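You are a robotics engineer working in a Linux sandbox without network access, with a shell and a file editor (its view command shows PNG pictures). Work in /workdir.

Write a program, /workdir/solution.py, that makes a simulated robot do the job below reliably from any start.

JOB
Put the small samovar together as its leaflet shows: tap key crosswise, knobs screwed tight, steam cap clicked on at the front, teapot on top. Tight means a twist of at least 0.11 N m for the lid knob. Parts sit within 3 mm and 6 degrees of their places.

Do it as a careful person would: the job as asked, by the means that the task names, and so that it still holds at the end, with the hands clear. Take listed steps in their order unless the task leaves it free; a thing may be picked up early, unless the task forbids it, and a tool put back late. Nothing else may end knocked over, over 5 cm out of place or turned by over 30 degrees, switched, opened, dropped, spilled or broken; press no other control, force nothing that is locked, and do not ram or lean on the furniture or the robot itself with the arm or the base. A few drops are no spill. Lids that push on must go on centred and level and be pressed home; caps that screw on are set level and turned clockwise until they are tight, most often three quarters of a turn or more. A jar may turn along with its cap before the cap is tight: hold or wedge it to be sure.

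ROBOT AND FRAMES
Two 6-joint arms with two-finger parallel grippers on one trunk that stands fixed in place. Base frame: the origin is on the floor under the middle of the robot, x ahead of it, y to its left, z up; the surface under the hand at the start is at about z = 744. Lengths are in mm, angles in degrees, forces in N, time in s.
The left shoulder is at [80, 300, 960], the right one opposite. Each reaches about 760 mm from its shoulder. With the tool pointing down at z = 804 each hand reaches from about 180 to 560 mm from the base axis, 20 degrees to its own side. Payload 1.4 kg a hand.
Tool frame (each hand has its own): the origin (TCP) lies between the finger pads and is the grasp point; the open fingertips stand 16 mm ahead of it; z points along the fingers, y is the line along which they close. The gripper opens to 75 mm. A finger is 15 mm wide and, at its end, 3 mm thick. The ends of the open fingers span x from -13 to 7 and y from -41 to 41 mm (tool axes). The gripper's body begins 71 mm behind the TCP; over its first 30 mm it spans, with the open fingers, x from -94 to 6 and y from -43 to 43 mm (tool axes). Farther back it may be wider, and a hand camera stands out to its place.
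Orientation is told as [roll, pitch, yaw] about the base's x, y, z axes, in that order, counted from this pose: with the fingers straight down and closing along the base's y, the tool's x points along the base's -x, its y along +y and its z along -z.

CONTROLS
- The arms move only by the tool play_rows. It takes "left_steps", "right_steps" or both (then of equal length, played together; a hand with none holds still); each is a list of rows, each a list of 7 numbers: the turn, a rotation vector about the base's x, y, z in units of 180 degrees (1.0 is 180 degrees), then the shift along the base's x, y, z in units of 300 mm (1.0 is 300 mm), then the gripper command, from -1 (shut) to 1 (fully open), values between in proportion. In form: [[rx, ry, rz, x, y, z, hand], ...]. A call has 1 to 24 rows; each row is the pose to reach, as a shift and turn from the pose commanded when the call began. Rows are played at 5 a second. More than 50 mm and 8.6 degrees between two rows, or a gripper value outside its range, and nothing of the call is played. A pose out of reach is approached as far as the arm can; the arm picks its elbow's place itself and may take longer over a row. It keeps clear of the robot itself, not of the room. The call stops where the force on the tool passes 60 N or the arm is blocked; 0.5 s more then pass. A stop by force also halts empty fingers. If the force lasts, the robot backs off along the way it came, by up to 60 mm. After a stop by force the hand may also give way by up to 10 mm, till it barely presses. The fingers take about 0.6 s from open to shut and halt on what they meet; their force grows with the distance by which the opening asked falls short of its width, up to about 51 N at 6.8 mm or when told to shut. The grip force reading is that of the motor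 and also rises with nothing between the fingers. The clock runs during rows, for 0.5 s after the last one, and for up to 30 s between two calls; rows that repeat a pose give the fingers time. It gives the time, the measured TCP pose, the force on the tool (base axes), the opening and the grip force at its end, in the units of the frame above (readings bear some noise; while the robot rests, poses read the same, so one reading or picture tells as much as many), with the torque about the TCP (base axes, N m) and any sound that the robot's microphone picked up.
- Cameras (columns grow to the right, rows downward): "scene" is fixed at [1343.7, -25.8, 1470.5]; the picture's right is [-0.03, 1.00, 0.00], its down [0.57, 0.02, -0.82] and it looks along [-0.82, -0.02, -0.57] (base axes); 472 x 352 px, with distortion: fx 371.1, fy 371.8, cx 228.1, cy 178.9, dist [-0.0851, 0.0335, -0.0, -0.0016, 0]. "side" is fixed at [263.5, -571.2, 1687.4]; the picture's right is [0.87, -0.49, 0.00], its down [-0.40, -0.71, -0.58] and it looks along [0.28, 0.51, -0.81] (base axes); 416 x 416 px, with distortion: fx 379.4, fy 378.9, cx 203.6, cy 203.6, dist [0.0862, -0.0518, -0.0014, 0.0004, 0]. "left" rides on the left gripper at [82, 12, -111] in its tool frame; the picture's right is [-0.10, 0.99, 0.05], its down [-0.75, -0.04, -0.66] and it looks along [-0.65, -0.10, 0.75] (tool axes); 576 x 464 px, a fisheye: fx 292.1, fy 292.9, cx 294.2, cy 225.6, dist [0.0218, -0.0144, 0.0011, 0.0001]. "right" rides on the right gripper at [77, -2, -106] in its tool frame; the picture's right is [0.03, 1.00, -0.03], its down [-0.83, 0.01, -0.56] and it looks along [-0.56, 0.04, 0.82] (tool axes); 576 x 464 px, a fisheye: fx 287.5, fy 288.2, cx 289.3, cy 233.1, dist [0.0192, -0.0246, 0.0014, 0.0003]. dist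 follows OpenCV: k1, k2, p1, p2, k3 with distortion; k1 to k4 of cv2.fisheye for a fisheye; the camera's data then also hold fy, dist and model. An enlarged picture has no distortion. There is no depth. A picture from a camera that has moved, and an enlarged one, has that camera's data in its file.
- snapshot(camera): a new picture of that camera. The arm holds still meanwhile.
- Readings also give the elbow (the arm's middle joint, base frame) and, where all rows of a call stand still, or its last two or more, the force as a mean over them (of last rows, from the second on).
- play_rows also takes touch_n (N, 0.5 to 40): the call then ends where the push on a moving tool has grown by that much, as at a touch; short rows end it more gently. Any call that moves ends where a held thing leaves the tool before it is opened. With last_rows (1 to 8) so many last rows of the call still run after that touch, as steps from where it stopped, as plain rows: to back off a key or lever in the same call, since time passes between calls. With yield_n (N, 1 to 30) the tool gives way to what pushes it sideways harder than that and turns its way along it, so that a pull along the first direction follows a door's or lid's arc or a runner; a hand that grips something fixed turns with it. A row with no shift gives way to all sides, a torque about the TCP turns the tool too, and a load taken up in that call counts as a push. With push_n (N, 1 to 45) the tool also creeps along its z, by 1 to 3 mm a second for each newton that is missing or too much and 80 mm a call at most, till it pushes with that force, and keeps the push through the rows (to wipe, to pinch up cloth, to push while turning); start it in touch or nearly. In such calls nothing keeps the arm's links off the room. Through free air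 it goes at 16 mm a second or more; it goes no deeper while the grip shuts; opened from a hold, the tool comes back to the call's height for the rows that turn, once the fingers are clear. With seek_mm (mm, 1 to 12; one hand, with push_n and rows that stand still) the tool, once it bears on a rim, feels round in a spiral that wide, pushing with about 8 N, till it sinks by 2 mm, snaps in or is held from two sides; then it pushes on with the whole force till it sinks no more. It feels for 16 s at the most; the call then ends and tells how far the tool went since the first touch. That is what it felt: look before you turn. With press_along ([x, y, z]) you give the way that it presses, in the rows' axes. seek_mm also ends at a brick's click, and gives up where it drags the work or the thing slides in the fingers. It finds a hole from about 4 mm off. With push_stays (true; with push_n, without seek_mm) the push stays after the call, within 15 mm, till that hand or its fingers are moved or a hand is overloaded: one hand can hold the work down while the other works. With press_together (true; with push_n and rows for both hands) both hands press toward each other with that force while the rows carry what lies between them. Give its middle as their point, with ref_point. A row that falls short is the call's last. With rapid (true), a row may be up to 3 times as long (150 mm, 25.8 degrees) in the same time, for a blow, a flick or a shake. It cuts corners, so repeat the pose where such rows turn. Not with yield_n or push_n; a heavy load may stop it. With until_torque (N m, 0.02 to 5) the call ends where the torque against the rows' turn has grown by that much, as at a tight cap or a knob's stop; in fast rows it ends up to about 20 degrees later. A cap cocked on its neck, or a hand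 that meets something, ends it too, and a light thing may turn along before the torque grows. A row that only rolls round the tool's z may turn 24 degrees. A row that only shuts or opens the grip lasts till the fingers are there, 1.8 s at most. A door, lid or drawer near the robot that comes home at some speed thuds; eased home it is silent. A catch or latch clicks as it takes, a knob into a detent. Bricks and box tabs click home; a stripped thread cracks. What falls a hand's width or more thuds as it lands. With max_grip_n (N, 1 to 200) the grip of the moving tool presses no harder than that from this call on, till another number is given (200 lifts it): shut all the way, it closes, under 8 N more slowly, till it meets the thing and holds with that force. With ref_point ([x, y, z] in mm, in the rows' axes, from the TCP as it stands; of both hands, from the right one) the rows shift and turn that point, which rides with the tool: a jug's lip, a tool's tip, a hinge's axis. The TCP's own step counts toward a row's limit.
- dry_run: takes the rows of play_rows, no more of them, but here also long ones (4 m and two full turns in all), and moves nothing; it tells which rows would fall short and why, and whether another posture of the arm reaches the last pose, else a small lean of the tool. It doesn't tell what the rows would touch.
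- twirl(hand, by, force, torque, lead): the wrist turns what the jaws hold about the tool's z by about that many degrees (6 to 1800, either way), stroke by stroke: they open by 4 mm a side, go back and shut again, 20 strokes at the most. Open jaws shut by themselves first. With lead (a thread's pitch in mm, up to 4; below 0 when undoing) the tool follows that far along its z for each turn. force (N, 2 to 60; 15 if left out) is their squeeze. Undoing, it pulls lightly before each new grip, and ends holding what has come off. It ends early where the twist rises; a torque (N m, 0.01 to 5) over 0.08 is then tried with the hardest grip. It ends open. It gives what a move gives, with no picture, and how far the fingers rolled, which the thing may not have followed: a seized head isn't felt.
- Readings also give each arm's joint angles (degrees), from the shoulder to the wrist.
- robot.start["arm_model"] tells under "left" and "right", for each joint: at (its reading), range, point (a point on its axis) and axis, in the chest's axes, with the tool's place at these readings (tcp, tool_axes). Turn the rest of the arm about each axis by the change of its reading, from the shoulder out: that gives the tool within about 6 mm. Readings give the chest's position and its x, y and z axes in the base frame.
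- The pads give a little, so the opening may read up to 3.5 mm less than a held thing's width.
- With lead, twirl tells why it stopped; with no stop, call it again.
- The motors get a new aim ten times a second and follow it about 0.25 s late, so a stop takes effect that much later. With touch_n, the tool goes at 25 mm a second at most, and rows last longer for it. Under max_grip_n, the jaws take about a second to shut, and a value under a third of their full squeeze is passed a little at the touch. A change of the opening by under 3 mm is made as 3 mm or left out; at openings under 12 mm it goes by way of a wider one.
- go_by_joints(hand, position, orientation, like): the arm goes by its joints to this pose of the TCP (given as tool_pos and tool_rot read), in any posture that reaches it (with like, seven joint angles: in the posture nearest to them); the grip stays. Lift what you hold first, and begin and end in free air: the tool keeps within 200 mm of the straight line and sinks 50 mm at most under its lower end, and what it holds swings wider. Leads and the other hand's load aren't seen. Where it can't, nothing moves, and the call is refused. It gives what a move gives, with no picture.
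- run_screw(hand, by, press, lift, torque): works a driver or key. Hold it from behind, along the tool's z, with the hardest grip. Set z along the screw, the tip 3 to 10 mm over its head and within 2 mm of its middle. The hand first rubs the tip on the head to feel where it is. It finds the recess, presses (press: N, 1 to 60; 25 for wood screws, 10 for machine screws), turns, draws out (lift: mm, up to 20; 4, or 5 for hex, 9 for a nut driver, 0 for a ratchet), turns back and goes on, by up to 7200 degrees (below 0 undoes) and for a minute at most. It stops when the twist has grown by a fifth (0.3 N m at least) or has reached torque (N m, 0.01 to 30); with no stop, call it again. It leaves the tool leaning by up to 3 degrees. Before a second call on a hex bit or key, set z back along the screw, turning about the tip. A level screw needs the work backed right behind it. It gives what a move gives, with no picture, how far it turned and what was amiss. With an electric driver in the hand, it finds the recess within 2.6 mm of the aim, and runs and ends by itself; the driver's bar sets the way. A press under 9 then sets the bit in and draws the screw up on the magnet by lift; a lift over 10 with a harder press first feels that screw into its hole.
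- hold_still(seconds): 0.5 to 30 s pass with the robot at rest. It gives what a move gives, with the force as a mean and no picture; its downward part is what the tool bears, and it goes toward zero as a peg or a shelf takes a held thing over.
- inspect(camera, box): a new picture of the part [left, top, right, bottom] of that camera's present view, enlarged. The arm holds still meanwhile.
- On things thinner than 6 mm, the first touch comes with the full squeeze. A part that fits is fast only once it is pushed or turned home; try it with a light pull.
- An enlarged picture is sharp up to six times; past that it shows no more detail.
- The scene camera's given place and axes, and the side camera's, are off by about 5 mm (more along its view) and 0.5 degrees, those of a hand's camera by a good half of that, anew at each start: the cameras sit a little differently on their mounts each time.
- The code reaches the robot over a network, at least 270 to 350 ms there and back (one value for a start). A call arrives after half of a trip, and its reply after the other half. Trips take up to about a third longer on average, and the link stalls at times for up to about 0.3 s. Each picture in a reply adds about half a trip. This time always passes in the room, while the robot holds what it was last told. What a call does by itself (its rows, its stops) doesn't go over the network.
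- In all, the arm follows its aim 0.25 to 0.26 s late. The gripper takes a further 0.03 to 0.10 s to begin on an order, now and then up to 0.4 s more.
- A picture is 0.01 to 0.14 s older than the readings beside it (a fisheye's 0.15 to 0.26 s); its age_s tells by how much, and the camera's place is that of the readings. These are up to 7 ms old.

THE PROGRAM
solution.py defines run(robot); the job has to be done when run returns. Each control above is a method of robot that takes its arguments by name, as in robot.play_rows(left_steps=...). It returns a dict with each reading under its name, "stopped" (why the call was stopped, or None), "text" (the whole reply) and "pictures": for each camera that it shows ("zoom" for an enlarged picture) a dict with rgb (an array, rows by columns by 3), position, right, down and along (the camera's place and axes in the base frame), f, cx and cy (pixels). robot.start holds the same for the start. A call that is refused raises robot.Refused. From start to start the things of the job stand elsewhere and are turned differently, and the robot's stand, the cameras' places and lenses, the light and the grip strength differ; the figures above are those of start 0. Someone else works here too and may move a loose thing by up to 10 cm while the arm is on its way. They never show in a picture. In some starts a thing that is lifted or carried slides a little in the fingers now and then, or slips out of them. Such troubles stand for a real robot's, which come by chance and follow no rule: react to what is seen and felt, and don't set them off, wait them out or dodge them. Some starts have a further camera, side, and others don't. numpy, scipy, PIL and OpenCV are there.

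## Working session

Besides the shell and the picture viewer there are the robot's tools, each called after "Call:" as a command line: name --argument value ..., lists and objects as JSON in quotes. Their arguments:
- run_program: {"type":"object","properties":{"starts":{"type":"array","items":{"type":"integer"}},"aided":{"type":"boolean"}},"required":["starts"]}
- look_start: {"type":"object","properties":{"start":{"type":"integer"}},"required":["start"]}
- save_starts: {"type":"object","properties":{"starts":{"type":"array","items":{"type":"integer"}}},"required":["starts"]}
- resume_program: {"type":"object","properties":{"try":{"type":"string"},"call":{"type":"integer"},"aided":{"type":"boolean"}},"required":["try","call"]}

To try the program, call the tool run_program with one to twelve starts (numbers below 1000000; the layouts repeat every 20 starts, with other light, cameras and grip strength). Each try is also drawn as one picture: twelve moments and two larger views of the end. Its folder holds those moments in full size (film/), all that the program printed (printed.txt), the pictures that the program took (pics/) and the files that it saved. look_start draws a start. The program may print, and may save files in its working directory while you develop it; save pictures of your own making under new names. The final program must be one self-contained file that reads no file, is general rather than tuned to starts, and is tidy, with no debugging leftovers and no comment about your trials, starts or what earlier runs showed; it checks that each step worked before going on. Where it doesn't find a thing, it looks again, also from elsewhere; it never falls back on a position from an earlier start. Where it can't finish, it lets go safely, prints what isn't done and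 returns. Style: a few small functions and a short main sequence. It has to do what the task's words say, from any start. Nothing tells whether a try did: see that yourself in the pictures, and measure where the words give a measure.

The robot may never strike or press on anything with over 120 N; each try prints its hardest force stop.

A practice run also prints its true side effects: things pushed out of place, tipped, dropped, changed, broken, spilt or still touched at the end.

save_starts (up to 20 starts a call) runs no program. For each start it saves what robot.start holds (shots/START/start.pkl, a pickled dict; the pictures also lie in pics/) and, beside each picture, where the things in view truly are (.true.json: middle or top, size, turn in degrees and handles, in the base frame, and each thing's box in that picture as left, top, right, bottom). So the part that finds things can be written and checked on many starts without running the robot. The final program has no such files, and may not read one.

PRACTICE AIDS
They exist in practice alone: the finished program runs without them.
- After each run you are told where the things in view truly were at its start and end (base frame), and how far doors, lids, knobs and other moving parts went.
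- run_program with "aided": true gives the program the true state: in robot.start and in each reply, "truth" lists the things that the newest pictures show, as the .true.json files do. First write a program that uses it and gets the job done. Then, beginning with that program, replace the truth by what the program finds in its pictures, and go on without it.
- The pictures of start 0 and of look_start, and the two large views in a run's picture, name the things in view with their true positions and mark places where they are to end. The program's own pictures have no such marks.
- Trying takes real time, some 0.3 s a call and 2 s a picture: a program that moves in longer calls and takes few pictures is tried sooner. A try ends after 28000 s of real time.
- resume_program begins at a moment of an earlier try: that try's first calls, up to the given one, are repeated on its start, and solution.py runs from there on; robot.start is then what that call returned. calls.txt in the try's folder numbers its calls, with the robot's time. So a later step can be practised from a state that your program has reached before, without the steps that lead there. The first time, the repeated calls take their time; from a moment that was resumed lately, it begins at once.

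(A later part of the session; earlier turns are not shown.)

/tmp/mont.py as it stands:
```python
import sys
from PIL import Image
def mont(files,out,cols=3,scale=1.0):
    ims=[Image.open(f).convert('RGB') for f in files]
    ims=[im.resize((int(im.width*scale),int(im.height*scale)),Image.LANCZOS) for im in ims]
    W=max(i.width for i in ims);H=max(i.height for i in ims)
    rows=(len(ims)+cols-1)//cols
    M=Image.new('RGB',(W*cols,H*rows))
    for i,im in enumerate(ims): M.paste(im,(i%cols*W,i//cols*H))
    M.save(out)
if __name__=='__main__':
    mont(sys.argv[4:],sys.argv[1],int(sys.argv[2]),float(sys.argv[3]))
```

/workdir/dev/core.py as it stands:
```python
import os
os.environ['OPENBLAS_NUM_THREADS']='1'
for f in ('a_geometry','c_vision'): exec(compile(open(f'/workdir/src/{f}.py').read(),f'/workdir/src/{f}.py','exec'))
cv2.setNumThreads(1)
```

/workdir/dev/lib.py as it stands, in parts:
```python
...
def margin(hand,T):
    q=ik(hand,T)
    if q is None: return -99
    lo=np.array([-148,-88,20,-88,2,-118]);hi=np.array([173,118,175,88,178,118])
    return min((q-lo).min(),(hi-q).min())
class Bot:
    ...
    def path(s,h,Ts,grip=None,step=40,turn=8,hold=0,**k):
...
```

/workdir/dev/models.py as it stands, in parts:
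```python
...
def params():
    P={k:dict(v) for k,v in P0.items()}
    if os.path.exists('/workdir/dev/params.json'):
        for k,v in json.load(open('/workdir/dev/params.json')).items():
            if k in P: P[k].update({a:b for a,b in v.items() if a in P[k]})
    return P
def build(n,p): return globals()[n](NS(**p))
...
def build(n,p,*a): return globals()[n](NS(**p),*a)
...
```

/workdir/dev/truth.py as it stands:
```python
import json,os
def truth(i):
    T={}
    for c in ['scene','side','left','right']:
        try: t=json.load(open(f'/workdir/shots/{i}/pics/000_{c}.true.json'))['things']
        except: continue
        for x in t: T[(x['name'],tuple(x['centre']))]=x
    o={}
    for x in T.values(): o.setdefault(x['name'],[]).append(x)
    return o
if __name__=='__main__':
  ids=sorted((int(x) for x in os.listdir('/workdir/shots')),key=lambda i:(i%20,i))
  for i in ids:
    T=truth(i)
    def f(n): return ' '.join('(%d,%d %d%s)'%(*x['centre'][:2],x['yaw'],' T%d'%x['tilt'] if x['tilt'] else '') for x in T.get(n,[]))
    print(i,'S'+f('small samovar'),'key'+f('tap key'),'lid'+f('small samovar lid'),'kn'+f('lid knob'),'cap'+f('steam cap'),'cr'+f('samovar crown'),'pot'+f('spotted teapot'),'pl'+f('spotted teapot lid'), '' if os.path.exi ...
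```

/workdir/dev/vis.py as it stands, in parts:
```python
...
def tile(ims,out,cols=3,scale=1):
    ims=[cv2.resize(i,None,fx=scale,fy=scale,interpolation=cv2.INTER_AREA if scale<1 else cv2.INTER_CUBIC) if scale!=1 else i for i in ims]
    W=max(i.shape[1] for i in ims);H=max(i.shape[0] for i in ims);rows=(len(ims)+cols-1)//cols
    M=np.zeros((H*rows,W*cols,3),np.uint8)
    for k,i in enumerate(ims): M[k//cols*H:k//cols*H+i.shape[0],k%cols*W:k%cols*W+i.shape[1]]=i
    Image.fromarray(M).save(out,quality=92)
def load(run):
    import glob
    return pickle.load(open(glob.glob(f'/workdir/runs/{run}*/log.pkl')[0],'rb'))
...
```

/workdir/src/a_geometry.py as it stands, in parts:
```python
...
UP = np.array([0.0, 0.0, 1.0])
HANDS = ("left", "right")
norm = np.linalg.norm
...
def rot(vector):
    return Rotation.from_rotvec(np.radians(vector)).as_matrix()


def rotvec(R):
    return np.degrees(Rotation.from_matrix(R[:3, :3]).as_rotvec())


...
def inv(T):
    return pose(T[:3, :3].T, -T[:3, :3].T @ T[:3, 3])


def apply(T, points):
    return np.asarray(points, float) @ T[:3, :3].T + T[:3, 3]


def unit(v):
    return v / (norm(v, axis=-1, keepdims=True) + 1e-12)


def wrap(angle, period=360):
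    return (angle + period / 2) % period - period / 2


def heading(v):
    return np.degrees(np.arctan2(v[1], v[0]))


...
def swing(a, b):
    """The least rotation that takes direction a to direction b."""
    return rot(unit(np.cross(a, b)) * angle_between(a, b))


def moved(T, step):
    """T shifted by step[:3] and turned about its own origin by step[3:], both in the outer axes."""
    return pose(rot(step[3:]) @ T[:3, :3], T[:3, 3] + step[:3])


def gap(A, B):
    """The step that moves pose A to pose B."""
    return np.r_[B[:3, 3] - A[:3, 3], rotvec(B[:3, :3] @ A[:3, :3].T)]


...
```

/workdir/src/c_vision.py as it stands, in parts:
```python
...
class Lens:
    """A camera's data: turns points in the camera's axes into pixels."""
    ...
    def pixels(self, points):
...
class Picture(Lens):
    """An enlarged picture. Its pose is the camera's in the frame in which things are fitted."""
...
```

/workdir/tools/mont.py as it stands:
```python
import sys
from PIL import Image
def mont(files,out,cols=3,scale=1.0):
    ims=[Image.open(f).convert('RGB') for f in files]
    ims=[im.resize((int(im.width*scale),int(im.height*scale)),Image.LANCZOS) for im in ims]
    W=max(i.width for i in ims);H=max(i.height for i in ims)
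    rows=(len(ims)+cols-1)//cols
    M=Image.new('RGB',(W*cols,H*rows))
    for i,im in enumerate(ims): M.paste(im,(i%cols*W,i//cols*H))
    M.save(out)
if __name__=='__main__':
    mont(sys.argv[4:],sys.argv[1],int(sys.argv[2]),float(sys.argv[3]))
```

```bash
cd /workdir; cat > /tmp/g2.py <<'E'
import sys; sys.path.insert(0,'/workdir/dev')
from truth import truth
import pickle, numpy as np
for i in range(20):
    st=pickle.load(open(f'/workdir/shots/{i}/start.pkl','rb')); T=truth(i)
    for j in (20,40):
        for k,v in truth(i+j).items(): T.setdefault(k,v)
    f=lambda n:' '.join('(%d,%d %d)'%(*x['centre'][:2],x['yaw']) for x in T.get(n,[]) if 'centre' in x)
    c=lambda n:'%d,%d,%d f%d'%(*st['pictures'][n]['position'],st['pictures'][n]['f'])
    oth={k:[(tuple(int(a) for a in x.get('centre',x.get('top',[]))),tuple(int(a) for a in x.get('size',[]))) for x in v] for k,v in T.items() if not any(w in k for w in('samovar','teapot','key','knob','cap'))}
    print(i,c('scene'),'|',c('side'),'S',f('small samovar'),'LB',f('samovar lid board'),'TB',f('teapot board'),'LF',f('samovar leaflet'),oth if i<3 else [v for k,v in oth.items() if 'shirt' in k])
E
python /tmp/g2.py | cut -c1-330; python tools/mont.py /tmp/o.jpg 4 1 shots/{2,3,4,6,9,10,15,18}/pics/000_scene.png
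```

```text
0 1343,-25,1470 f371 | 263,-571,1687 f379 S (527,-11 -101) LB (570,275 -109) TB (466,-268 -94) LF  {'orange t-shirt': [((518, -563, 775), ())]}
1 175,-248,1818 f374 | 1025,-235,1623 f392 S (479,29 84) LB (405,286 -69) TB (539,-211 -80) LF  {'orange t-shirt': [((674, -487, 771), ())]}
2 380,-191,1918 f320 | 39,-703,1630 f349 S (538,-183 -94) LB (524,75 -99) TB (473,-452 -129) LF  {'orange t-shirt': [((470, -739, 769), ())]}
3 590,87,1885 f372 | 104,-733,1929 f481 S (460,107 -90) LB (395,349 -81) TB (490,-147 -79) LF  [[((613, -417, 769), ())]]
4 107,-363,1864 f358 | 145,795,1855 f561 S (412,-231 -101) LB (412,47 -106) TB (272,-463 -108) LF (652,-494 -112) []
5 84,-104,1842 f394 | 221,-878,1515 f400 S (511,-179 -110) LB (531,103 -116) TB (479,-432 -91) LF  []
6 557,198,2202 f441 | -535,-973,2021 f550 S (374,-15 -76) LB (355,246 -94) TB (392,-264 -89) LF (707,-255 -100) [[((465, -557, 771), ())]]
7 94,188,1806 f406 | 353,797,1417 f407 S (367,-39 -79) LB (393,258 -89) TB (389,-263 -89) LF (728,-192 -102) [[((453, -548, 775), ())]]
8 201,-207,1901 f355 | 143,-811,1574 f440 S (459,-144 -79) LB (439,178 -94) TB (379,-358 -107) LF  []
9 598,-93,2202 f441 | -88,-1085,1601 f548 S (391,-86 90) LB (424,161 -103) TB (296,-349 -103) LF (689,-312 -96) []
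10 137,175,1819 f421 | 1125,-194,1441 f414 S (492,29 -108) LB (478,287 -90) TB (429,-254 -80) LF (757,-105 -92) [[((506, -504, 770), ())]]
11 462,154,1892 f394 | -94,-684,2017 f467 S (499,-144 -106) LB (462,102 -103) TB (435,-395 -86) LF  []
12 246,133,1890 f327 | 1174,-575,1475 f430 S (466,-224 -90) LB  TB (435,-479 -129) LF  [[((404, -753, 772), ())]]
13 128,-134,1851 f428 | 1048,414,1519 f334 S (402,95 -97) LB (374,373 -79) TB (436,-153 -82) LF (755,-75 -78) [[((522, -428, 775), ())]]
14 248,-392,2252 f428 | -410,649,1773 f567 S (388,-85 -98) LB (376,189 -85) TB (373,-370 -85) LF  []
15 55,-121,1864 f390 | 348,678,1709 f448 S (435,30 -85) LB (380,330 -92) TB (412,-201 -92) LF (730,-116 -74) [[((485, -494, 780), ())]]
16 231,-35,1881 f441 | -339,-578,1858 f474 S (432,-53 -128) LB (534,209 -106) TB (408,-313 -100) LF (698,-352 -109) [[((387, -591, 779), ())]]
17 -29,-71,1844 f441 | -712,850,1981 f572 S (418,-42 -63) LB (362,222 -68) TB (395,-269 -83) LF (731,-183 -77) [[((495, -543, 778), ())]]
18 -50,-23,1875 f441 | 1150,13,1455 f347 S (393,-68 -113) LB (353,181 -83) TB (358,-314 -88) LF (685,-302 -81) [[((411, -601, 778), ())]]
19 98,-203,2235 f437 | -105,-740,1459 f330 S (531,-157 -77) LB (513,119 -107) TB (477,-386 -104) LF  [[((507, -679, 776), ())]]
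```

View /tmp/o.jpg

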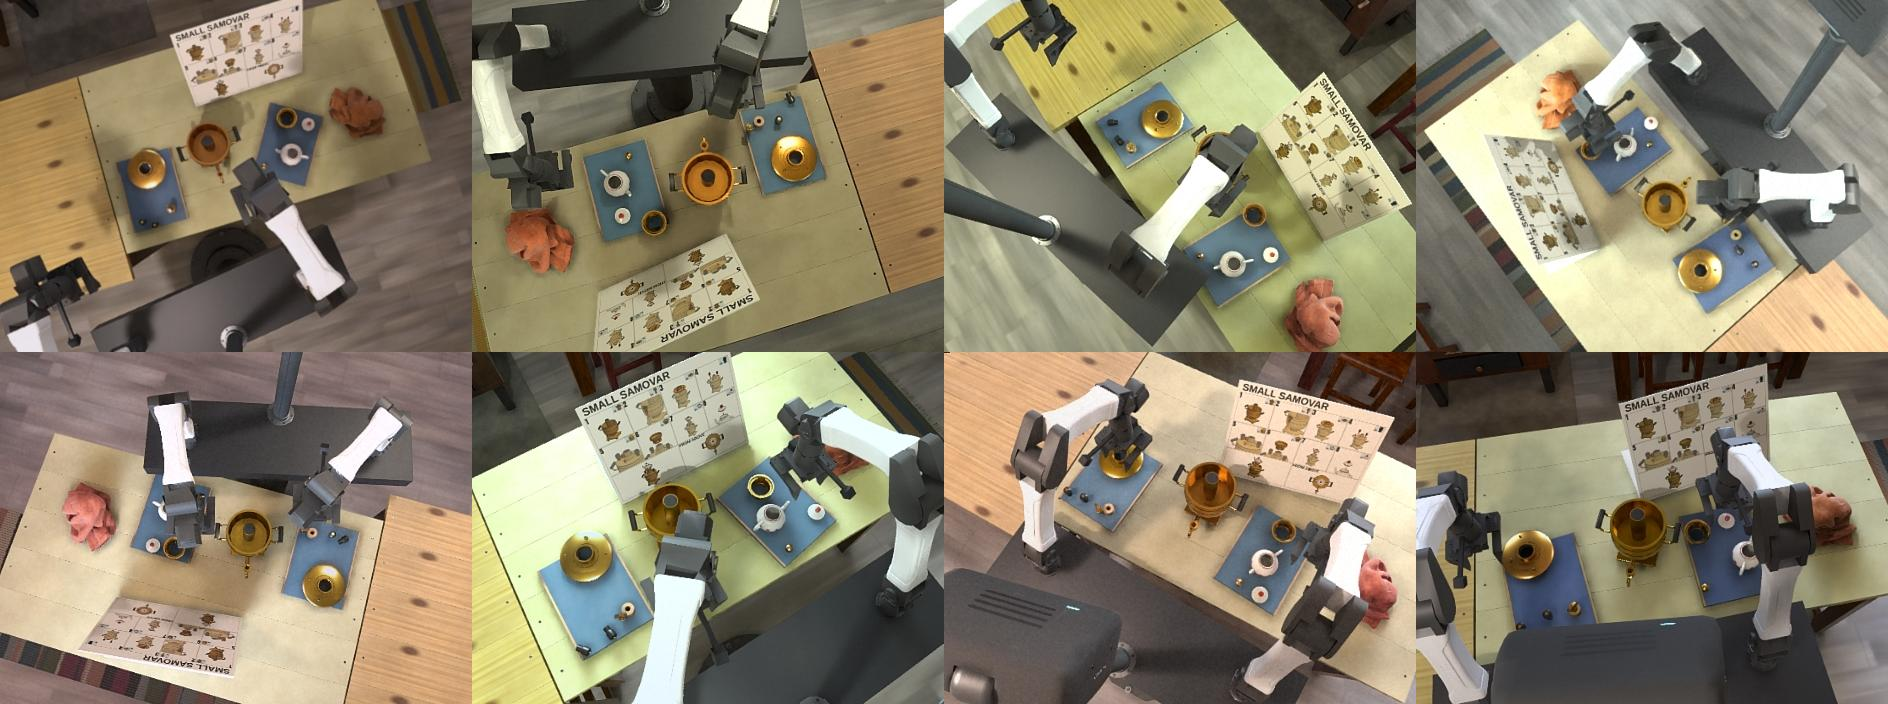

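```bash
cd /workdir; cat > src/d_arm.py <<'E'


# ---------------------------------------------------------------- arms

DOWN = np.diag([-1.0, 1.0, -1.0])
LIMITS = np.array([[-148, -88, 24, -88, 2, -118], [173, 118, 175, 88, 178, 118]])
UPPER_ARM, FOREARM, WRIST, HAND_LENGTH, HAND_OFFSET = 264.0, 252.2, 74.0, 166.3, 44.0
WIDE_OPEN = 75.0


def aimed(bearing, lean, at=(0, 0, 0)):
    """A tool pose with level jaws, whose fingers point down and lean forward by lean toward a bearing."""
    return pose(rot(bearing * UP) @ rot([0, -lean, 0]) @ DOWN, at)


def posture(base, T):
    """For tool poses T of the arm at base: the degrees left to the nearest joint limit, the places of the elbow and
    the wrist's two hinges, and the axes of the wrist's three joints."""
    x, z = T[..., :3, 0], T[..., :3, 2]
    hinge = T[..., :3, 3] - HAND_OFFSET * x - HAND_LENGTH * z - base
    out = unit(hinge * [1, 1, 0])
    across = np.cross(UP, out)
    pitch = np.arctan2(-z[..., 2], (z * out).sum(-1))
    ahead = out * np.cos(pitch)[..., None] - UP * np.sin(pitch)[..., None]
    wrist = hinge - WRIST * ahead
    r, h = (wrist * out).sum(-1) - 20, wrist[..., 2]
    bend = np.arccos(np.clip((r * r + h * h - UPPER_ARM ** 2 - FOREARM ** 2) / (2 * UPPER_ARM * FOREARM), -1, 1))
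    lift = np.arctan2(h, r) + np.arctan2(FOREARM * np.sin(bend), UPPER_ARM + FOREARM * np.cos(bend))
    elbow = out * (20 + UPPER_ARM * np.cos(lift))[..., None] + UP * (UPPER_ARM * np.sin(lift))[..., None]
    pin = np.cross(across, ahead)
    roll = np.arctan2((np.cross(pin, x) * z).sum(-1), (pin * x).sum(-1))
    swivel = np.arctan2(out[..., 1], out[..., 0]) * -np.sign(base[1])
    sway = np.arcsin(np.clip((z * across).sum(-1), -1, 1))
    joints = np.degrees(np.stack([swivel, -lift, bend, pitch + lift - bend, sway, roll], -1)) + [0, 90, 13.8, -13.8, 90, 0]
    room = np.minimum(joints - LIMITS[0], LIMITS[1] - joints).min(-1)
    return room, base + np.stack([elbow, wrist, hinge], -2), np.stack([across, pin, z], -1)


def glide(poses, base, length=8.0, angle=2.0):
    """Closely spaced poses through the given ones. The tool turns about the upright as the arm's joints allow."""
    path = [poses[0]]
    for A, B in zip(poses, poses[1:]):
        middle = heading(A[:3, 3] + B[:3, 3] - 2 * base)
        turn = wrap(heading(B[:, 1]) - 90 - middle) - wrap(heading(A[:, 1]) - 90 - middle)
        rest = rotvec(rot(-turn * UP) @ B[:3, :3] @ A[:3, :3].T)
        count = int(max(norm(B[:3, 3] - A[:3, 3]) / length, np.hypot(turn, norm(rest)) / angle)) + 1
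        share = np.arange(1, count + 1)[:, None] / count
        stretch = np.tile(np.eye(4), (count, 1, 1))
        stretch[:, :3, :3] = rot(share * turn * UP) @ rot(share * rest) @ A[:3, :3]
        stretch[:, :3, 3] = A[:3, 3] + share * (B[:3, 3] - A[:3, 3])
        path += list(stretch)
    return np.array(path)


class Arm:
    """One arm with its camera. Its pose is the motors' reading, put right by what its pictures have shown."""

    def __init__(self, robot, hand):
        self.robot, self.hand = robot, hand
        self.side = 1 if hand == "left" else -1
        self.base = np.array([60.0, 300.0 * self.side, 960.0])
        self.offset, self.slack, self.doubt = np.zeros(3), np.zeros(3), np.diag([3.0, 2.0, 2.5]) ** 2
        self.held, self.hold, self.grip = None, None, WIDE_OPEN
        self.take_in(robot.start)
        self.lens = Lens(robot.snapshot(camera=hand)["pictures"][hand])
        self.mount = self.told_mount = inv(self.read) @ self.lens.pose

    def take_in(self, reply):
        turn = Rotation.from_euler("xyz", reply[f"{self.hand}_tool_rot"], degrees=True).as_matrix()
        self.read = pose(turn @ DOWN, reply[f"{self.hand}_tool_pos"])
        self.opening, self.reply = reply[f"{self.hand}_opening"], reply

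    def error(self, T):
        return np.r_[self.offset, posture(self.base, T)[2] @ self.slack]

    @property
    def pose(self):
        return moved(self.read, self.error(self.read))

    def reading_for(self, T):
        return moved(T, -self.error(moved(T, -self.error(T))))

    def learn_level(self, up, spread):
        """Learns the wrist's joint errors from a direction that was seen and is known to be the upright."""
        axes = posture(self.base, self.read)[2][:2]
        self.doubt = self.doubt + 0.02 * np.eye(3)
        error, weight = rotvec(swing(up, UP))[:2], np.linalg.inv(axes @ self.doubt @ axes.T + spread)
        if error @ weight @ error < 12:
            gain = self.doubt @ axes.T @ weight
            self.slack, self.doubt = self.slack + gain @ error, self.doubt - gain @ axes @ self.doubt

    def play(self, steps, **options):
        """Plays steps from the commanded pose. Tells why they were stopped, if they were."""
        rows = [[*(step[3:] / 180), *(step[:3] / 300), 2 * self.grip / WIDE_OPEN - 1] for step in steps]
        self.take_in(self.robot.play_rows(**{f"{self.hand}_steps": np.array(rows).tolist()}, **options))
        return self.reply["stopped"]

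    def follow(self, path, pace=30.0, **options):
        """Moves along a path that begins at the tool, by up to pace mm a row, with a gentle start and end."""
        readings = [self.read] + [self.reading_for(T) for T in path[1:]]
        sizes = [gap(A, B) for A, B in zip(readings, readings[1:])]
        way = np.r_[0, np.cumsum([max(norm(s[:3]) / pace, norm(s[3:]) / 7.5, 1e-6) for s in sizes])]
        speeds = np.ones(int(way[-1]) + 1 + (way[-1] > 1))
        speeds[[0, -1]] = 0.5
        marks = np.interp(np.cumsum(speeds) / speeds.sum() * way[-1], way, np.arange(len(way)))
        rows = [moved(readings[k], sizes[k] * (m - k)) for m in marks for k in [min(int(m), len(sizes) - 1)]]
        for first in range(0, len(rows), 24):
            stop = self.play([gap(rows[first - 1] if first else readings[0], T) for T in rows[first:first + 24]], **options)
            if stop:
                return stop
        return None

    def move(self, T, **options):
        return self.follow(glide([self.pose, T], self.base), **options)

    def settle(self, T, within=0.6):
        """Moves to a pose and makes up for what the soft joints fall short."""
        for _ in range(4):
            error = gap(self.pose, T)
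            if norm(error[:3]) < within and norm(error[3:]) < 1.5 * within:
                break
            self.move(T)

    def set_grip(self, opening, **options):
        self.grip = float(np.clip(opening, 0, WIDE_OPEN))
        self.play([np.zeros(6)], **options)

    def look(self, point, radius):
        """An enlarged picture of a ball, which knows where the camera and the fingers are."""
        picture = enlarge(self.robot, self.hand, self.lens, apply(inv(self.pose @ self.mount), point), radius)
        self.read = picture.pose @ inv(self.told_mount)
        picture.pose = self.pose @ self.mount
        picture.blockers = [(fingers(round(self.opening)), self.pose)]
        return picture
E
cat >> src/c_vision.py <<'E'


def enlarge(robot, camera, lens, point, radius):
    """An enlarged picture of a ball, whose middle is given in the camera's axes."""
    sideways = unit(np.cross([0, 1, 0], point))
    rim = lens.pixels(point + radius * np.array([sideways, -sideways, *np.outer([1, -1], unit(np.cross(point, sideways)))]))
    half = np.clip((rim.max(0) - rim.min(0)) / 2, lens.size.min() / 14, lens.size.min() * 0.4)
    middle = np.clip((rim.max(0) + rim.min(0)) / 2, half, lens.size - half)
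    corners = np.round(np.r_[middle - half, middle + half]).astype(int).tolist()
    return Picture(robot.inspect(camera=camera, box=corners)["pictures"]["zoom"])
E
cat > src/b_dev.py <<'E'


import sys; sys.path.insert(0, '/workdir/dev')
import models as M
from functools import lru_cache
PAR = M.params()
SH = {n: M.build(n, PAR[n]) for n in PAR if n != 'fingers'}
@lru_cache(None)
def fingers(opening): return M.build('fingers', PAR['fingers'], opening)
E
cat > dev/proxy.py <<'E'
import pickle, cv2, numpy as np
class Proxy:
    """Logs every call; pictures are kept as JPEG."""
    def __init__(s,robot): s.r=robot; s.start=robot.start; s.Refused=robot.Refused; s.st=robot.start; s.tag=''; s.f=open('log.pks','wb'); s.n=0; s.truth=robot.start.get('truth'); s.extra=None
    def __getattr__(s,name):
        def call(**k):
            r=getattr(s.r,name)(**k); s.n+=1
            if 'left_tool_pos' in r: s.st=r
            if r.get('truth'): s.truth=r['truth']
            e=dict(call=name,args=k,n=s.n,name=s.tag,cam=k.get('camera'),text=r.get('text'),truth=r.get('truth'),st={a:b for a,b in s.st.items() if a not in('pictures','arm_model','truth')})
            for d in (r.get('pictures') or {}).values():
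                e['pic']={**d,'rgb':cv2.imencode('.jpg',d['rgb'],[1,96,cv2.IMWRITE_JPEG_SAMPLING_FACTOR,cv2.IMWRITE_JPEG_SAMPLING_FACTOR_444])[1]}
            s.note(e); return r
        return call
    def note(s,e): pickle.dump(e,s.f); s.f.flush()
def read_log(path):
    out=[]
    with open(path,'rb') as f:
        while 1:
            try: e=pickle.load(f)
            except (EOFError,pickle.UnpicklingError): return out
            if 'pic' in e: e['pic']['rgb']=cv2.imdecode(e['pic']['rgb'],1)
            out.append(e)
E
cat > dev/t_survey.py <<'E'


from proxy import Proxy
def run(robot):
    robot=Proxy(robot); tr={t['name']:t for t in robot.truth}
    arms=[Arm(robot,h) for h in HANDS]
    for a in arms:
        robot.tag='fingers'; a.look(apply(a.pose,[0,0,0]),55)
        A=a.pose; up=aimed(heading(A[:3,3]-a.base),25,[*A[:2,3],1060])
        park=aimed(65*a.side,25,[230,300*a.side+a.side*330,1060])
        path=glide([A,up,aimed(30*a.side,25,[370,480*a.side,1060]),park],a.base); print(posture(a.base,path)[0].min().round(),a.follow(path,45),gap(a.pose,park).round(1))
    for c in ('scene','side'):
        robot.tag='all'; lens=Lens(robot.snapshot(camera=c)['pictures'][c]); tr.update({t['name']:t for t in robot.truth})
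        for n,r in (('small samovar',140),('samovar lid board',200),('teapot board',200)):
            robot.tag=n
            if n in tr: enlarge(robot,c,lens,apply(inv(lens.pose),tr[n]['centre']),r)
E
cat > tools/build.sh <<'E'
#!/bin/bash
# usage: build.sh [dev tail file]
cd /workdir
cat src/a_geometry.py src/b_dev.py src/c_vision.py src/d_arm.py $(ls src/[e-z]_*.py 2>/dev/null) "$@" > solution.py
python -c "import solution"
E
chmod +x tools/build.sh; tools/build.sh dev/t_survey.py; python - <<'E'
import sys; sys.path.insert(0,'/workdir/dev'); sys.path.insert(0,'/workdir')
import solution as S, lib, numpy as np
rng=np.random.default_rng(0); bad=0
for i in range(2000):
    T=S.aimed(rng.uniform(-120,120),rng.uniform(-40,90),rng.uniform([200,-300,760],[650,500,1100]))
    a=S.posture(np.array([60,300,960.]),T)[0]; b=lib.margin('left',T)
    if b>5 and abs(a-b)>4.1: bad+=1
    if b<0 and a>0: bad+=1
print(bad)
E
df -h /workdir | tail -1
```

```text
2
/dev/vda        252G  1.9G   80G   3% /
```

Call:
run_program --starts '[0,1,2,3,4,6,8,9,12,14,17,18]' --aided true

```text
start 0: the program ran to its end; ended at 14 s after 14 calls; force stops 0; side effects: none; picture: runs/010_start0/film.png
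truly, at the start (base frame, mm): small samovar middle [527.0, -11.0, 843.0], turned -101.0 degrees; tap key middle [468.0, 226.0, 781.0], turned -64.0 degrees; small samovar lid middle [633.0, 226.0, 769.0], turned 46.0 degrees; samovar crown middle [596.0, -220.0, 772.0], turned 166.0 degrees; spotted teapot middle [445.0, -308.0, 783.0], turned 128.0 degrees; spotted teapot lid middle [536.0, -271.0, 768.0], turned 12.0 degrees; lid knob middle [537.0, 381.0, 764.0], turned 166.0 degrees; lid knob middle [503.0, 326.0, 764.0], turned 84.0 degrees; steam cap middle [367.0, -210.0, 762.0], turned 10.0 degrees; teapot board middle [466.0, -268.0, 750.0], turned -94.0 degrees; samovar lid board middle [570.0, 275.0, 759.0], turned -109.0 degrees; orange t-shirt middle [518.0, -563.0, 775.0], its own corners (two of the hem, then the upper outer ends) [[512.0, -642.0, 745.0], [514.0, -569.0, 745.0], [623.0, -529.0, 745.0], [434.0, -606.0, 745.0]], the middle of its top edge [553.0, -483.0, 749.0], 21% lying open
truly, at the end (base frame, mm): small samovar middle [527.0, -11.0, 843.0], turned -101.0 degrees; tap key middle [468.0, 226.0, 781.0], turned -64.0 degrees; small samovar lid middle [633.0, 226.0, 769.0], turned 46.0 degrees; samovar crown middle [596.0, -220.0, 772.0], turned 166.0 degrees; spotted teapot middle [445.0, -308.0, 783.0], turned 128.0 degrees; spotted teapot lid middle [536.0, -271.0, 768.0], turned 12.0 degrees; lid knob middle [537.0, 381.0, 764.0], turned 166.0 degrees; lid knob middle [503.0, 326.0, 764.0], turned 84.0 degrees; steam cap middle [367.0, -210.0, 762.0], turned 10.0 degrees; orange t-shirt middle [518.0, -563.0, 775.0], its own corners (two of the hem, then the upper outer ends) [[512.0, -642.0, 745.0], [514.0, -569.0, 745.0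], [623.0, -529.0, 745.0], [434.0, -606.0, 745.0]], the middle of its top edge [553.0, -483.0, 749.0], 21% lying open
19.0 None [ 0.5  0.1 -1.8 -0.1  0.3  0.3]
19.0 None [ 1.3 -0.8  0.7  0.1  0.  -0.2]

start 1: the program ran to its end; ended at 14 s after 14 calls; force stops 0; side effects: none; picture: runs/010_start1/film.png
truly, at the start (base frame, mm): small samovar middle [479.0, 29.0, 839.0], turned 84.0 degrees; tap key middle [393.0, 162.0, 756.0], turned 33.0 degrees; small samovar lid middle [517.0, 345.0, 764.0], turned 98.0 degrees; samovar crown middle [589.0, -146.0, 767.0], turned -173.0 degrees; spotted teapot middle [533.0, -260.0, 778.0], turned -140.0 degrees; spotted teapot lid middle [429.0, -231.0, 763.0], turned 178.0 degrees; lid knob middle [295.0, 301.0, 759.0], turned 115.0 degrees; lid knob middle [315.0, 277.0, 759.0], turned 37.0 degrees; steam cap middle [443.0, -164.0, 757.0], turned -134.0 degrees; teapot board middle [539.0, -211.0, 745.0], turned -80.0 degrees; samovar lid board middle [405.0, 286.0, 754.0], turned -69.0 degrees; orange t-shirt middle [674.0, -487.0, 771.0], its own corners (two of the hem, then the upper outer ends) [[698.0, -563.0, 740.0], [672.0, -495.0, 740.0], [758.0, -415.0, 740.0], [613.0, -559.0, 740.0]], the middle of its top edge [675.0, -401.0, 744.0], 21% lying open
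truly, at the end (base frame, mm): small samovar middle [479.0, 29.0, 839.0], turned 84.0 degrees; tap key middle [393.0, 162.0, 756.0], turned 33.0 degrees; small samovar lid middle [517.0, 345.0, 764.0], turned 98.0 degrees; samovar crown middle [589.0, -146.0, 767.0], turned -173.0 degrees; spotted teapot middle [533.0, -260.0, 778.0], turned -140.0 degrees; spotted teapot lid middle [429.0, -231.0, 763.0], turned 178.0 degrees; lid knob middle [295.0, 301.0, 759.0], turned 115.0 degrees; lid knob middle [315.0, 277.0, 759.0], turned 37.0 degrees; steam cap middle [443.0, -164.0, 757.0], turned -134.0 degrees
1.0 None [ 0.1 -0.3 -1.6 -0.   0.   0.4]
19.0 None [ 0.3 -0.4 -0.7  0.3 -0.2 -0.5]

start 2: the program ran to its end; ended at 14 s after 14 calls; force stops 0; side effects: none; picture: runs/010_start2/film.png
truly, at the start (base frame, mm): small samovar middle [538.0, -183.0, 837.0], turned -94.0 degrees; tap key middle [432.0, 33.0, 776.0], turned -173.0 degrees; small samovar lid middle [601.0, 60.0, 762.0], turned 92.0 degrees; samovar crown middle [558.0, -480.0, 765.0], turned 6.0 degrees; spotted teapot middle [431.0, -441.0, 776.0], turned -127.0 degrees; spotted teapot lid middle [508.0, -549.0, 761.0], turned -64.0 degrees; lid knob middle [431.0, 145.0, 764.0], turned -124.0 degrees; lid knob middle [403.0, 108.0, 764.0], turned 156.0 degrees; steam cap middle [433.0, -336.0, 756.0], turned -106.0 degrees; teapot board middle [473.0, -452.0, 743.0], turned -129.0 degrees; samovar lid board middle [524.0, 75.0, 752.0], turned -99.0 degrees
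truly, at the end (base frame, mm): small samovar middle [538.0, -183.0, 837.0], turned -94.0 degrees; tap key middle [432.0, 33.0, 776.0], turned -173.0 degrees; small samovar lid middle [601.0, 60.0, 762.0], turned 92.0 degrees; samovar crown middle [558.0, -480.0, 765.0], turned 6.0 degrees; spotted teapot middle [431.0, -441.0, 776.0], turned -127.0 degrees; spotted teapot lid middle [508.0, -549.0, 761.0], turned -64.0 degrees; lid knob middle [431.0, 145.0, 764.0], turned -124.0 degrees; lid knob middle [403.0, 108.0, 764.0], turned 156.0 degrees; steam cap middle [433.0, -336.0, 756.0], turned -106.0 degrees; orange t-shirt middle [470.0, -739.0, 769.0], its own corners (two of the hem, then the upper outer ends) [[464.0, -818.0, 739.0], [465.0, -746.0, 739.0], [574.0, -703.0, 739.0], [387.0, -783.0, 739.0]], the middle of its top edge [504.0, -659.0, 742.0], 21% lying open; teapot board middle [473.0, -452.0, 743.0], turned -129.0 degrees
1.0 None [-2.5 -1.   2.5  0.1  0.2  0.5]
1.0 None [-0.3 -0.4  0.4  0.1  0.  -0.4]

start 3: the program ran to its end; ended at 15 s after 14 calls; force stops 0; side effects: none; picture: runs/010_start3/film.png
truly, at the start (base frame, mm): small samovar middle [460.0, 107.0, 837.0], turned -90.0 degrees; tap key middle [342.0, 247.0, 775.0], turned 42.0 degrees; small samovar lid middle [443.0, 376.0, 762.0], turned 47.0 degrees; samovar crown middle [597.0, -61.0, 765.0], turned -136.0 degrees; spotted teapot middle [470.0, -164.0, 776.0], turned -134.0 degrees; spotted teapot lid middle [567.0, -158.0, 761.0], turned -170.0 degrees; lid knob middle [254.0, 389.0, 758.0], turned -162.0 degrees; lid knob middle [323.0, 341.0, 764.0], turned -162.0 degrees; steam cap middle [387.0, -127.0, 756.0], turned -36.0 degrees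; teapot board middle [490.0, -147.0, 743.0], turned -79.0 degrees; orange t-shirt middle [613.0, -417.0, 769.0], its own corners (two of the hem, then the upper outer ends) [[632.0, -494.0, 739.0], [610.0, -424.0, 739.0], [701.0, -351.0, 739.0], [547.0, -485.0, 739.0]], the middle of its top edge [620.0, -330.0, 742.0], 21% lying open; samovar lid board middle [395.0, 349.0, 752.0], turned -81.0 degrees
truly, at the end (base frame, mm): small samovar middle [460.0, 107.0, 837.0], turned -90.0 degrees; tap key middle [342.0, 247.0, 775.0], turned 42.0 degrees; small samovar lid middle [443.0, 376.0, 762.0], turned 47.0 degrees; samovar crown middle [597.0, -61.0, 765.0], turned -136.0 degrees; spotted teapot middle [470.0, -164.0, 776.0], turned -134.0 degrees; spotted teapot lid middle [567.0, -158.0, 761.0], turned -170.0 degrees; lid knob middle [254.0, 389.0, 758.0], turned -162.0 degrees; lid knob middle [323.0, 341.0, 764.0], turned -162.0 degrees; steam cap middle [387.0, -127.0, 756.0], turned -36.0 degrees
1.0 None [-0.3  0.   0.4  0.   0.1  0.4]
19.0 None [-1.2 -1.4 -0.6  0.3  0.1 -0.3]

start 4: the program ran to its end; ended at 13 s after 14 calls; force stops 0; side effects: none; picture: runs/010_start4/film.png
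truly, at the start (base frame, mm): small samovar middle [412.0, -231.0, 832.0], turned -101.0 degrees; tap key middle [315.0, 17.0, 772.0], turned -110.0 degrees; small samovar lid middle [461.0, 8.0, 758.0], turned -74.0 degrees; samovar crown middle [395.0, -425.0, 761.0], turned -163.0 degrees; spotted teapot middle [237.0, -468.0, 772.0], turned -39.0 degrees; spotted teapot lid middle [337.0, -542.0, 757.0], turned -96.0 degrees; lid knob middle [341.0, 126.0, 753.0], turned -49.0 degrees; lid knob middle [308.0, 65.0, 753.0], turned 78.0 degrees; steam cap middle [193.0, -379.0, 751.0], turned -151.0 degrees; teapot board middle [272.0, -463.0, 739.0], turned -108.0 degrees; samovar lid board middle [412.0, 47.0, 748.0], turned -106.0 degrees
truly, at the end (base frame, mm): small samovar middle [412.0, -231.0, 832.0], turned -101.0 degrees; tap key middle [315.0, 17.0, 772.0], turned -110.0 degrees; small samovar lid middle [461.0, 8.0, 758.0], turned -74.0 degrees; samovar crown middle [395.0, -425.0, 761.0], turned -163.0 degrees; spotted teapot middle [237.0, -468.0, 772.0], turned -39.0 degrees; spotted teapot lid middle [337.0, -542.0, 757.0], turned -96.0 degrees; lid knob middle [341.0, 126.0, 753.0], turned -49.0 degrees; lid knob middle [308.0, 65.0, 753.0], turned 78.0 degrees; steam cap middle [193.0, -379.0, 751.0], turned -151.0 degrees; orange t-shirt middle [275.0, -757.0, 765.0], its own corners (two of the hem, then the upper outer ends) [[259.0, -835.0, 734.0], [269.0, -763.0, 734.0], [383.0, -735.0, 734.0], [186.0, -790.0, 734.0]], the middle of its top edge [318.0, -682.0, 738.0], 21% lying open; teapot board middle [272.0, -463.0, 739.0], turned -108.0 degrees
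3.0 None [ 0.3  1.9 -1.7 -0.4  0.3  0.3]
3.0 None [ 2.2 -1.9  2.9  0.  -0.1 -0.4]

start 6: the program ran to its end; ended at 16 s after 14 calls; force stops 0; side effects: none; picture: runs/010_start6/film.png
truly, at the start (base frame, mm): small samovar middle [374.0, -15.0, 839.0], turned -76.0 degrees; tap key middle [267.0, 134.0, 768.0], turned -122.0 degrees; small samovar lid middle [431.0, 219.0, 764.0], turned -124.0 degrees; samovar crown middle [484.0, -321.0, 767.0], turned 33.0 degrees; spotted teapot middle [383.0, -265.0, 778.0], turned 28.0 degrees; spotted teapot lid middle [260.0, -286.0, 763.0], turned 178.0 degrees; lid knob middle [279.0, 307.0, 766.0], turned -146.0 degrees; lid knob middle [289.0, 241.0, 760.0], turned -81.0 degrees; steam cap middle [310.0, -227.0, 758.0], turned 56.0 degrees; teapot board middle [392.0, -264.0, 745.0], turned -89.0 degrees; orange t-shirt middle [465.0, -557.0, 771.0], its own corners (two of the hem, then the upper outer ends) [[474.0, -636.0, 741.0], [461.0, -564.0, 740.0], [560.0, -502.0, 740.0], [391.0, -616.0, 740.0]], the middle of its top edge [482.0, -472.0, 744.0], 21% lying open; samovar leaflet middle [707.0, -255.0, 872.0], turned -100.0 degrees; samovar lid board middle [355.0, 246.0, 754.0], turned -94.0 degrees
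truly, at the end (base frame, mm): small samovar middle [374.0, -15.0, 839.0], turned -76.0 degrees; tap key middle [267.0, 134.0, 768.0], turned -122.0 degrees; small samovar lid middle [431.0, 219.0, 764.0], turned -124.0 degrees; samovar crown middle [484.0, -321.0, 767.0], turned 33.0 degrees; spotted teapot middle [383.0, -265.0, 778.0], turned 28.0 degrees; spotted teapot lid middle [260.0, -286.0, 763.0], turned 178.0 degrees; lid knob middle [279.0, 307.0, 766.0], turned -146.0 degrees; lid knob middle [289.0, 241.0, 760.0], turned -81.0 degrees; steam cap middle [310.0, -227.0, 758.0], turned 56.0 degrees; orange t-shirt middle [465.0, -557.0, 771.0], its own corners (two of the hem, then the upper outer ends) [[474.0, -636.0, 741.0], [461.0, -564.0, 740.0], [560.0, -502.0, 740.0], [391.0, -616.0, 740.0]], the middle of its top edge [482.0, -472.0, 744.0], 21% lying open
1.0 None [-1.8  1.8 -0.1 -0.   0.2  0.4]
19.0 None [ 0.6 -0.7 -2.3  0.2 -0.2 -0.2]

start 8: the program ran to its end; ended at 14 s after 14 calls; force stops 0; side effects: none; picture: runs/010_start8/film.png
truly, at the start (base frame, mm): small samovar middle [459.0, -144.0, 830.0], turned -79.0 degrees; tap key middle [332.0, 97.0, 768.0], turned 34.0 degrees; small samovar lid middle [500.0, 194.0, 755.0], turned 166.0 degrees; samovar crown middle [500.0, -348.0, 758.0], turned -93.0 degrees; spotted teapot middle [376.0, -357.0, 769.0], turned 16.0 degrees; spotted teapot lid middle [497.0, -424.0, 754.0], turned 83.0 degrees; lid knob middle [364.0, 253.0, 757.0], turned 129.0 degrees; lid knob middle [358.0, 165.0, 751.0], turned 8.0 degrees; steam cap middle [328.0, -279.0, 749.0], turned -76.0 degrees; samovar lid board middle [439.0, 178.0, 745.0], turned -94.0 degrees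; teapot board middle [379.0, -358.0, 736.0], turned -107.0 degrees
truly, at the end (base frame, mm): small samovar middle [459.0, -144.0, 830.0], turned -79.0 degrees; tap key middle [332.0, 97.0, 768.0], turned 34.0 degrees; small samovar lid middle [500.0, 194.0, 755.0], turned 166.0 degrees; samovar crown middle [500.0, -348.0, 758.0], turned -93.0 degrees; spotted teapot middle [376.0, -357.0, 769.0], turned 16.0 degrees; spotted teapot lid middle [497.0, -424.0, 754.0], turned 83.0 degrees; lid knob middle [364.0, 253.0, 757.0], turned 129.0 degrees; lid knob middle [358.0, 165.0, 751.0], turned 8.0 degrees; steam cap middle [328.0, -279.0, 749.0], turned -76.0 degrees; orange t-shirt middle [410.0, -655.0, 762.0], its own corners (two of the hem, then the upper outer ends) [[406.0, -734.0, 732.0], [405.0, -662.0, 732.0], [514.0, -618.0, 731.0], [327.0, -701.0, 731.0]], the middle of its top edge [442.0, -575.0, 735.0], 21% lying open
2.0 None [ 0.6  1.6  1.6 -0.3  0.1  0.4]
2.0 None [ 2.9 -2.7 -2.1  0.3  0.  -0.5]

start 9: the program ran to its end; ended at 16 s after 14 calls; force stops 0; side effects: none; picture: runs/010_start9/film.png
truly, at the start (base frame, mm): small samovar middle [391.0, -86.0, 830.0], turned 90.0 degrees; tap key middle [325.0, 96.0, 768.0], turned 100.0 degrees; small samovar lid middle [503.0, 169.0, 755.0], turned 69.0 degrees; samovar crown middle [404.0, -325.0, 758.0], turned -111.0 degrees; spotted teapot middle [276.0, -352.0, 769.0], turned -111.0 degrees; spotted teapot lid middle [396.0, -402.0, 754.0], turned -123.0 degrees; lid knob middle [348.0, 232.0, 751.0], turned -57.0 degrees; lid knob middle [334.0, 192.0, 757.0], turned -90.0 degrees; steam cap middle [221.0, -250.0, 749.0], turned 23.0 degrees;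 teapot board middle [296.0, -349.0, 736.0], turned -103.0 degrees; samovar lid board middle [424.0, 161.0, 745.0], turned -103.0 degrees; samovar leaflet middle [689.0, -312.0, 863.0], turned -96.0 degrees
truly, at the end (base frame, mm): small samovar middle [391.0, -86.0, 830.0], turned 90.0 degrees; tap key middle [325.0, 96.0, 768.0], turned 100.0 degrees; small samovar lid middle [503.0, 169.0, 755.0], turned 69.0 degrees; samovar crown middle [404.0, -325.0, 758.0], turned -111.0 degrees; spotted teapot middle [276.0, -352.0, 769.0], turned -111.0 degrees; spotted teapot lid middle [396.0, -402.0, 754.0], turned -123.0 degrees; lid knob middle [348.0, 232.0, 751.0], turned -57.0 degrees; lid knob middle [334.0, 192.0, 757.0], turned -90.0 degrees; steam cap middle [221.0, -250.0, 749.0], turned 23.0 degrees; orange t-shirt middle [300.0, -628.0, 762.0], its own corners (two of the hem, then the upper outer ends) [[287.0, -706.0, 732.0], [294.0, -634.0, 732.0], [407.0, -602.0, 731.0], [213.0, -664.0, 731.0]], the middle of its top edge [340.0, -551.0, 735.0], 21% lying open; teapot board middle [296.0, -349.0, 736.0], turned -103.0 degrees
2.0 None [ 0.3  1.4  1.1 -0.   0.4  0.6]
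3.0 None [ 2.   1.4  0.7  0.1  0.2 -0.4]

start 12: the program ran to its end; ended at 14 s after 12 calls; force stops 0; side effects: none; picture: runs/010_start12/film.png
truly, at the start (base frame, mm): small samovar middle [466.0, -224.0, 839.0], turned -90.0 degrees; tap key middle [402.0, -57.0, 778.0], turned 59.0 degrees; small samovar lid middle [615.0, -53.0, 765.0], turned -166.0 degrees; samovar crown middle [558.0, -496.0, 768.0], turned 74.0 degrees; spotted teapot middle [419.0, -495.0, 779.0], turned -122.0 degrees; spotted teapot lid middle [487.0, -427.0, 764.0], turned 154.0 degrees; lid knob middle [428.0, 78.0, 760.0], turned 80.0 degrees; lid knob middle [454.0, 11.0, 766.0], turned -121.0 degrees; steam cap middle [387.0, -374.0, 758.0], turned 58.0 degrees; teapot board middle [435.0, -479.0, 746.0], turned -129.0 degrees; orange t-shirt middle [404.0, -753.0, 772.0], its own corners (two of the hem, then the upper outer ends) [[392.0, -832.0, 741.0], [399.0, -760.0, 741.0], [511.0, -727.0, 741.0], [317.0, -790.0, 741.0]], the middle of its top edge [444.0, -677.0, 745.0], 21% lying open
truly, at the end (base frame, mm): small samovar middle [466.0, -224.0, 839.0], turned -90.0 degrees; tap key middle [402.0, -57.0, 778.0], turned 59.0 degrees; small samovar lid middle [615.0, -53.0, 765.0], turned -166.0 degrees; samovar crown middle [558.0, -496.0, 768.0], turned 74.0 degrees; spotted teapot middle [419.0, -495.0, 779.0], turned -122.0 degrees; spotted teapot lid middle [487.0, -427.0, 764.0], turned 154.0 degrees; lid knob middle [428.0, 78.0, 760.0], turned 80.0 degrees; lid knob middle [454.0, 11.0, 766.0], turned -121.0 degrees; steam cap middle [387.0, -374.0, 758.0], turned 58.0 degrees; orange t-shirt middle [404.0, -753.0,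 772.0], its own corners (two of the hem, then the upper outer ends) [[392.0, -832.0, 741.0], [399.0, -760.0, 741.0], [511.0, -727.0, 741.0], [317.0, -790.0, 741.0]], the middle of its top edge [444.0, -677.0, 745.0], 21% lying open; teapot board middle [435.0, -479.0, 746.0], turned -129.0 degrees
1.0 None [-0.6  0.1 -0.3 -0.4  0.2  0.1]
2.0 None [-1.3 -0.3 -1.7  0.2 -0.2 -0.2]

start 14: the program ran to its end; ended at 14 s after 14 calls; force stops 0; side effects: none; picture: runs/010_start14/film.png
truly, at the start (base frame, mm): small samovar middle [388.0, -85.0, 835.0], turned -98.0 degrees; tap key middle [297.0, 127.0, 774.0], turned 140.0 degrees; small samovar lid middle [453.0, 208.0, 761.0], turned -144.0 degrees; samovar crown middle [494.0, -296.0, 764.0], turned 6.0 degrees; spotted teapot middle [377.0, -339.0, 775.0], turned 174.0 degrees; spotted teapot lid middle [490.0, -439.0, 760.0], turned -6.0 degrees; lid knob middle [287.0, 247.0, 762.0], turned -36.0 degrees; lid knob middle [295.0, 173.0, 762.0], turned -72.0 degrees; steam cap middle [279.0, -309.0, 754.0], turned 153.0 degrees; samovar lid board middle [376.0, 189.0, 751.0], turned -85.0 degrees; teapot board middle [373.0, -370.0, 742.0], turned -85.0 degrees
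truly, at the end (base frame, mm): small samovar middle [388.0, -85.0, 835.0], turned -98.0 degrees; tap key middle [297.0, 127.0, 774.0], turned 140.0 degrees; small samovar lid middle [453.0, 208.0, 761.0], turned -144.0 degrees; samovar crown middle [494.0, -296.0, 764.0], turned 6.0 degrees; spotted teapot middle [377.0, -339.0, 775.0], turned 174.0 degrees; spotted teapot lid middle [490.0, -439.0, 760.0], turned -6.0 degrees; lid knob middle [287.0, 247.0, 762.0], turned -36.0 degrees; lid knob middle [295.0, 173.0, 762.0], turned -72.0 degrees; steam cap middle [279.0, -309.0, 754.0], turned 153.0 degrees; orange t-shirt middle [439.0, -641.0, 767.0], its own corners (two of the hem, then the upper outer ends) [[443.0, -720.0, 737.0], [435.0, -647.0, 737.0], [539.0, -593.0, 737.0], [362.0, -694.0, 737.0]], the middle of its top edge [463.0, -557.0, 741.0], 21% lying open; teapot board middle [373.0, -370.0, 742.0], turned -85.0 degrees
2.0 None [-0.7  0.9 -0.4  0.   0.3  0.6]
2.0 None [ 0.9 -1.9 -0.6  0.1  0.2 -0.5]

start 17: the program ran to its end; ended at 13 s after 14 calls; force stops 0; side effects: none; picture: runs/010_start17/film.png
truly, at the start (base frame, mm): small samovar middle [418.0, -42.0, 846.0], turned -63.0 degrees; tap key middle [301.0, 107.0, 784.0], turned 135.0 degrees; small samovar lid middle [431.0, 268.0, 771.0], turned 40.0 degrees; samovar crown middle [495.0, -245.0, 774.0], turned -82.0 degrees; spotted teapot middle [362.0, -300.0, 785.0], turned 48.0 degrees; spotted teapot lid middle [279.0, -314.0, 770.0], turned 65.0 degrees; lid knob middle [259.0, 257.0, 773.0], turned 78.0 degrees; lid knob middle [282.0, 183.0, 773.0], turned 63.0 degrees; steam cap middle [310.0, -226.0, 765.0], turned -171.0 degrees;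 teapot board middle [395.0, -269.0, 752.0], turned -83.0 degrees; samovar lid board middle [362.0, 222.0, 761.0], turned -68.0 degrees; orange t-shirt middle [495.0, -543.0, 778.0], its own corners (two of the hem, then the upper outer ends) [[512.0, -621.0, 748.0], [493.0, -551.0, 748.0], [586.0, -480.0, 747.0], [427.0, -609.0, 747.0]], the middle of its top edge [505.0, -457.0, 751.0], 21% lying open; samovar leaflet middle [731.0, -183.0, 879.0], turned -77.0 degrees
truly, at the end (base frame, mm): small samovar middle [418.0, -42.0, 846.0], turned -63.0 degrees; tap key middle [301.0, 107.0, 784.0], turned 135.0 degrees; small samovar lid middle [431.0, 268.0, 771.0], turned 40.0 degrees; samovar crown middle [495.0, -245.0, 774.0], turned -82.0 degrees; spotted teapot middle [362.0, -300.0, 785.0], turned 48.0 degrees; spotted teapot lid middle [279.0, -314.0, 770.0], turned 65.0 degrees; lid knob middle [259.0, 257.0, 773.0], turned 78.0 degrees; lid knob middle [282.0, 183.0, 773.0], turned 63.0 degrees; steam cap middle [310.0, -226.0, 765.0], turned -171.0 degrees; orange t-shirt middle [495.0, -543.0, 778.0], its own corners (two of the hem, then the upper outer ends) [[512.0, -621.0, 748.0], [493.0, -551.0, 748.0], [586.0, -480.0, 747.0], [427.0, -609.0, 747.0]], the middle of its top edge [505.0, -457.0, 751.0], 21% lying open
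19.0 None [-0.6 -0.7 -0.1 -0.1 -0.2  0.2]
19.0 None [-0.1 -0.6 -0.6  0.  -0.  -0.3]

start 18: the program ran to its end; ended at 15 s after 14 calls; force stops 0; side effects: none; picture: runs/010_start18/film.png
truly, at the start (base frame, mm): small samovar middle [393.0, -68.0, 846.0], turned -113.0 degrees; tap key middle [275.0, 116.0, 785.0], turned -54.0 degrees; small samovar lid middle [454.0, 223.0, 771.0], turned -164.0 degrees; samovar crown middle [418.0, -240.0, 774.0], turned 73.0 degrees; spotted teapot middle [327.0, -355.0, 785.0], turned 147.0 degrees; spotted teapot lid middle [447.0, -334.0, 770.0], turned -23.0 degrees; lid knob middle [253.0, 252.0, 773.0], turned 174.0 degrees; lid knob middle [273.0, 183.0, 773.0], turned 134.0 degrees; steam cap middle [268.0, -228.0, 765.0], turned 54.0 degrees; teapot board middle [358.0, -314.0, 752.0], turned -88.0 degrees; samovar lid board middle [353.0, 181.0, 761.0], turned -83.0 degrees; samovar leaflet middle [685.0, -302.0, 879.0], turned -81.0 degrees; orange t-shirt middle [411.0, -601.0, 778.0], its own corners (two of the hem, then the upper outer ends) [[414.0, -680.0, 748.0], [407.0, -607.0, 748.0], [511.0, -554.0, 747.0], [333.0, -653.0, 747.0]], the middle of its top edge [436.0, -518.0, 751.0], 21% lying open
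truly, at the end (base frame, mm): small samovar middle [393.0, -68.0, 846.0], turned -113.0 degrees; tap key middle [275.0, 116.0, 785.0], turned -54.0 degrees; small samovar lid middle [454.0, 223.0, 771.0], turned -164.0 degrees; samovar crown middle [418.0, -240.0, 774.0], turned 73.0 degrees; spotted teapot middle [327.0, -355.0, 785.0], turned 147.0 degrees; spotted teapot lid middle [447.0, -334.0, 770.0], turned -23.0 degrees; lid knob middle [253.0, 252.0, 773.0], turned 174.0 degrees; lid knob middle [273.0, 183.0, 773.0], turned 134.0 degrees; steam cap middle [268.0, -228.0, 765.0], turned 54.0 degrees; orange t-shirt middle [411.0, -601.0, 778.0], its own corners (two of the hem, then the upper outer ends) [[414.0, -680.0, 748.0], [407.0, -607.0, 748.0], [511.0, -554.0, 747.0], [333.0, -653.0, 747.0]], the middle of its top edge [436.0, -518.0, 751.0], 21% lying open
19.0 None [-0.9  1.1  0.1 -0.1  0.2  0.3]
19.0 None [-0.5 -1.1 -0.1 -0.   0.3 -0.4]
```

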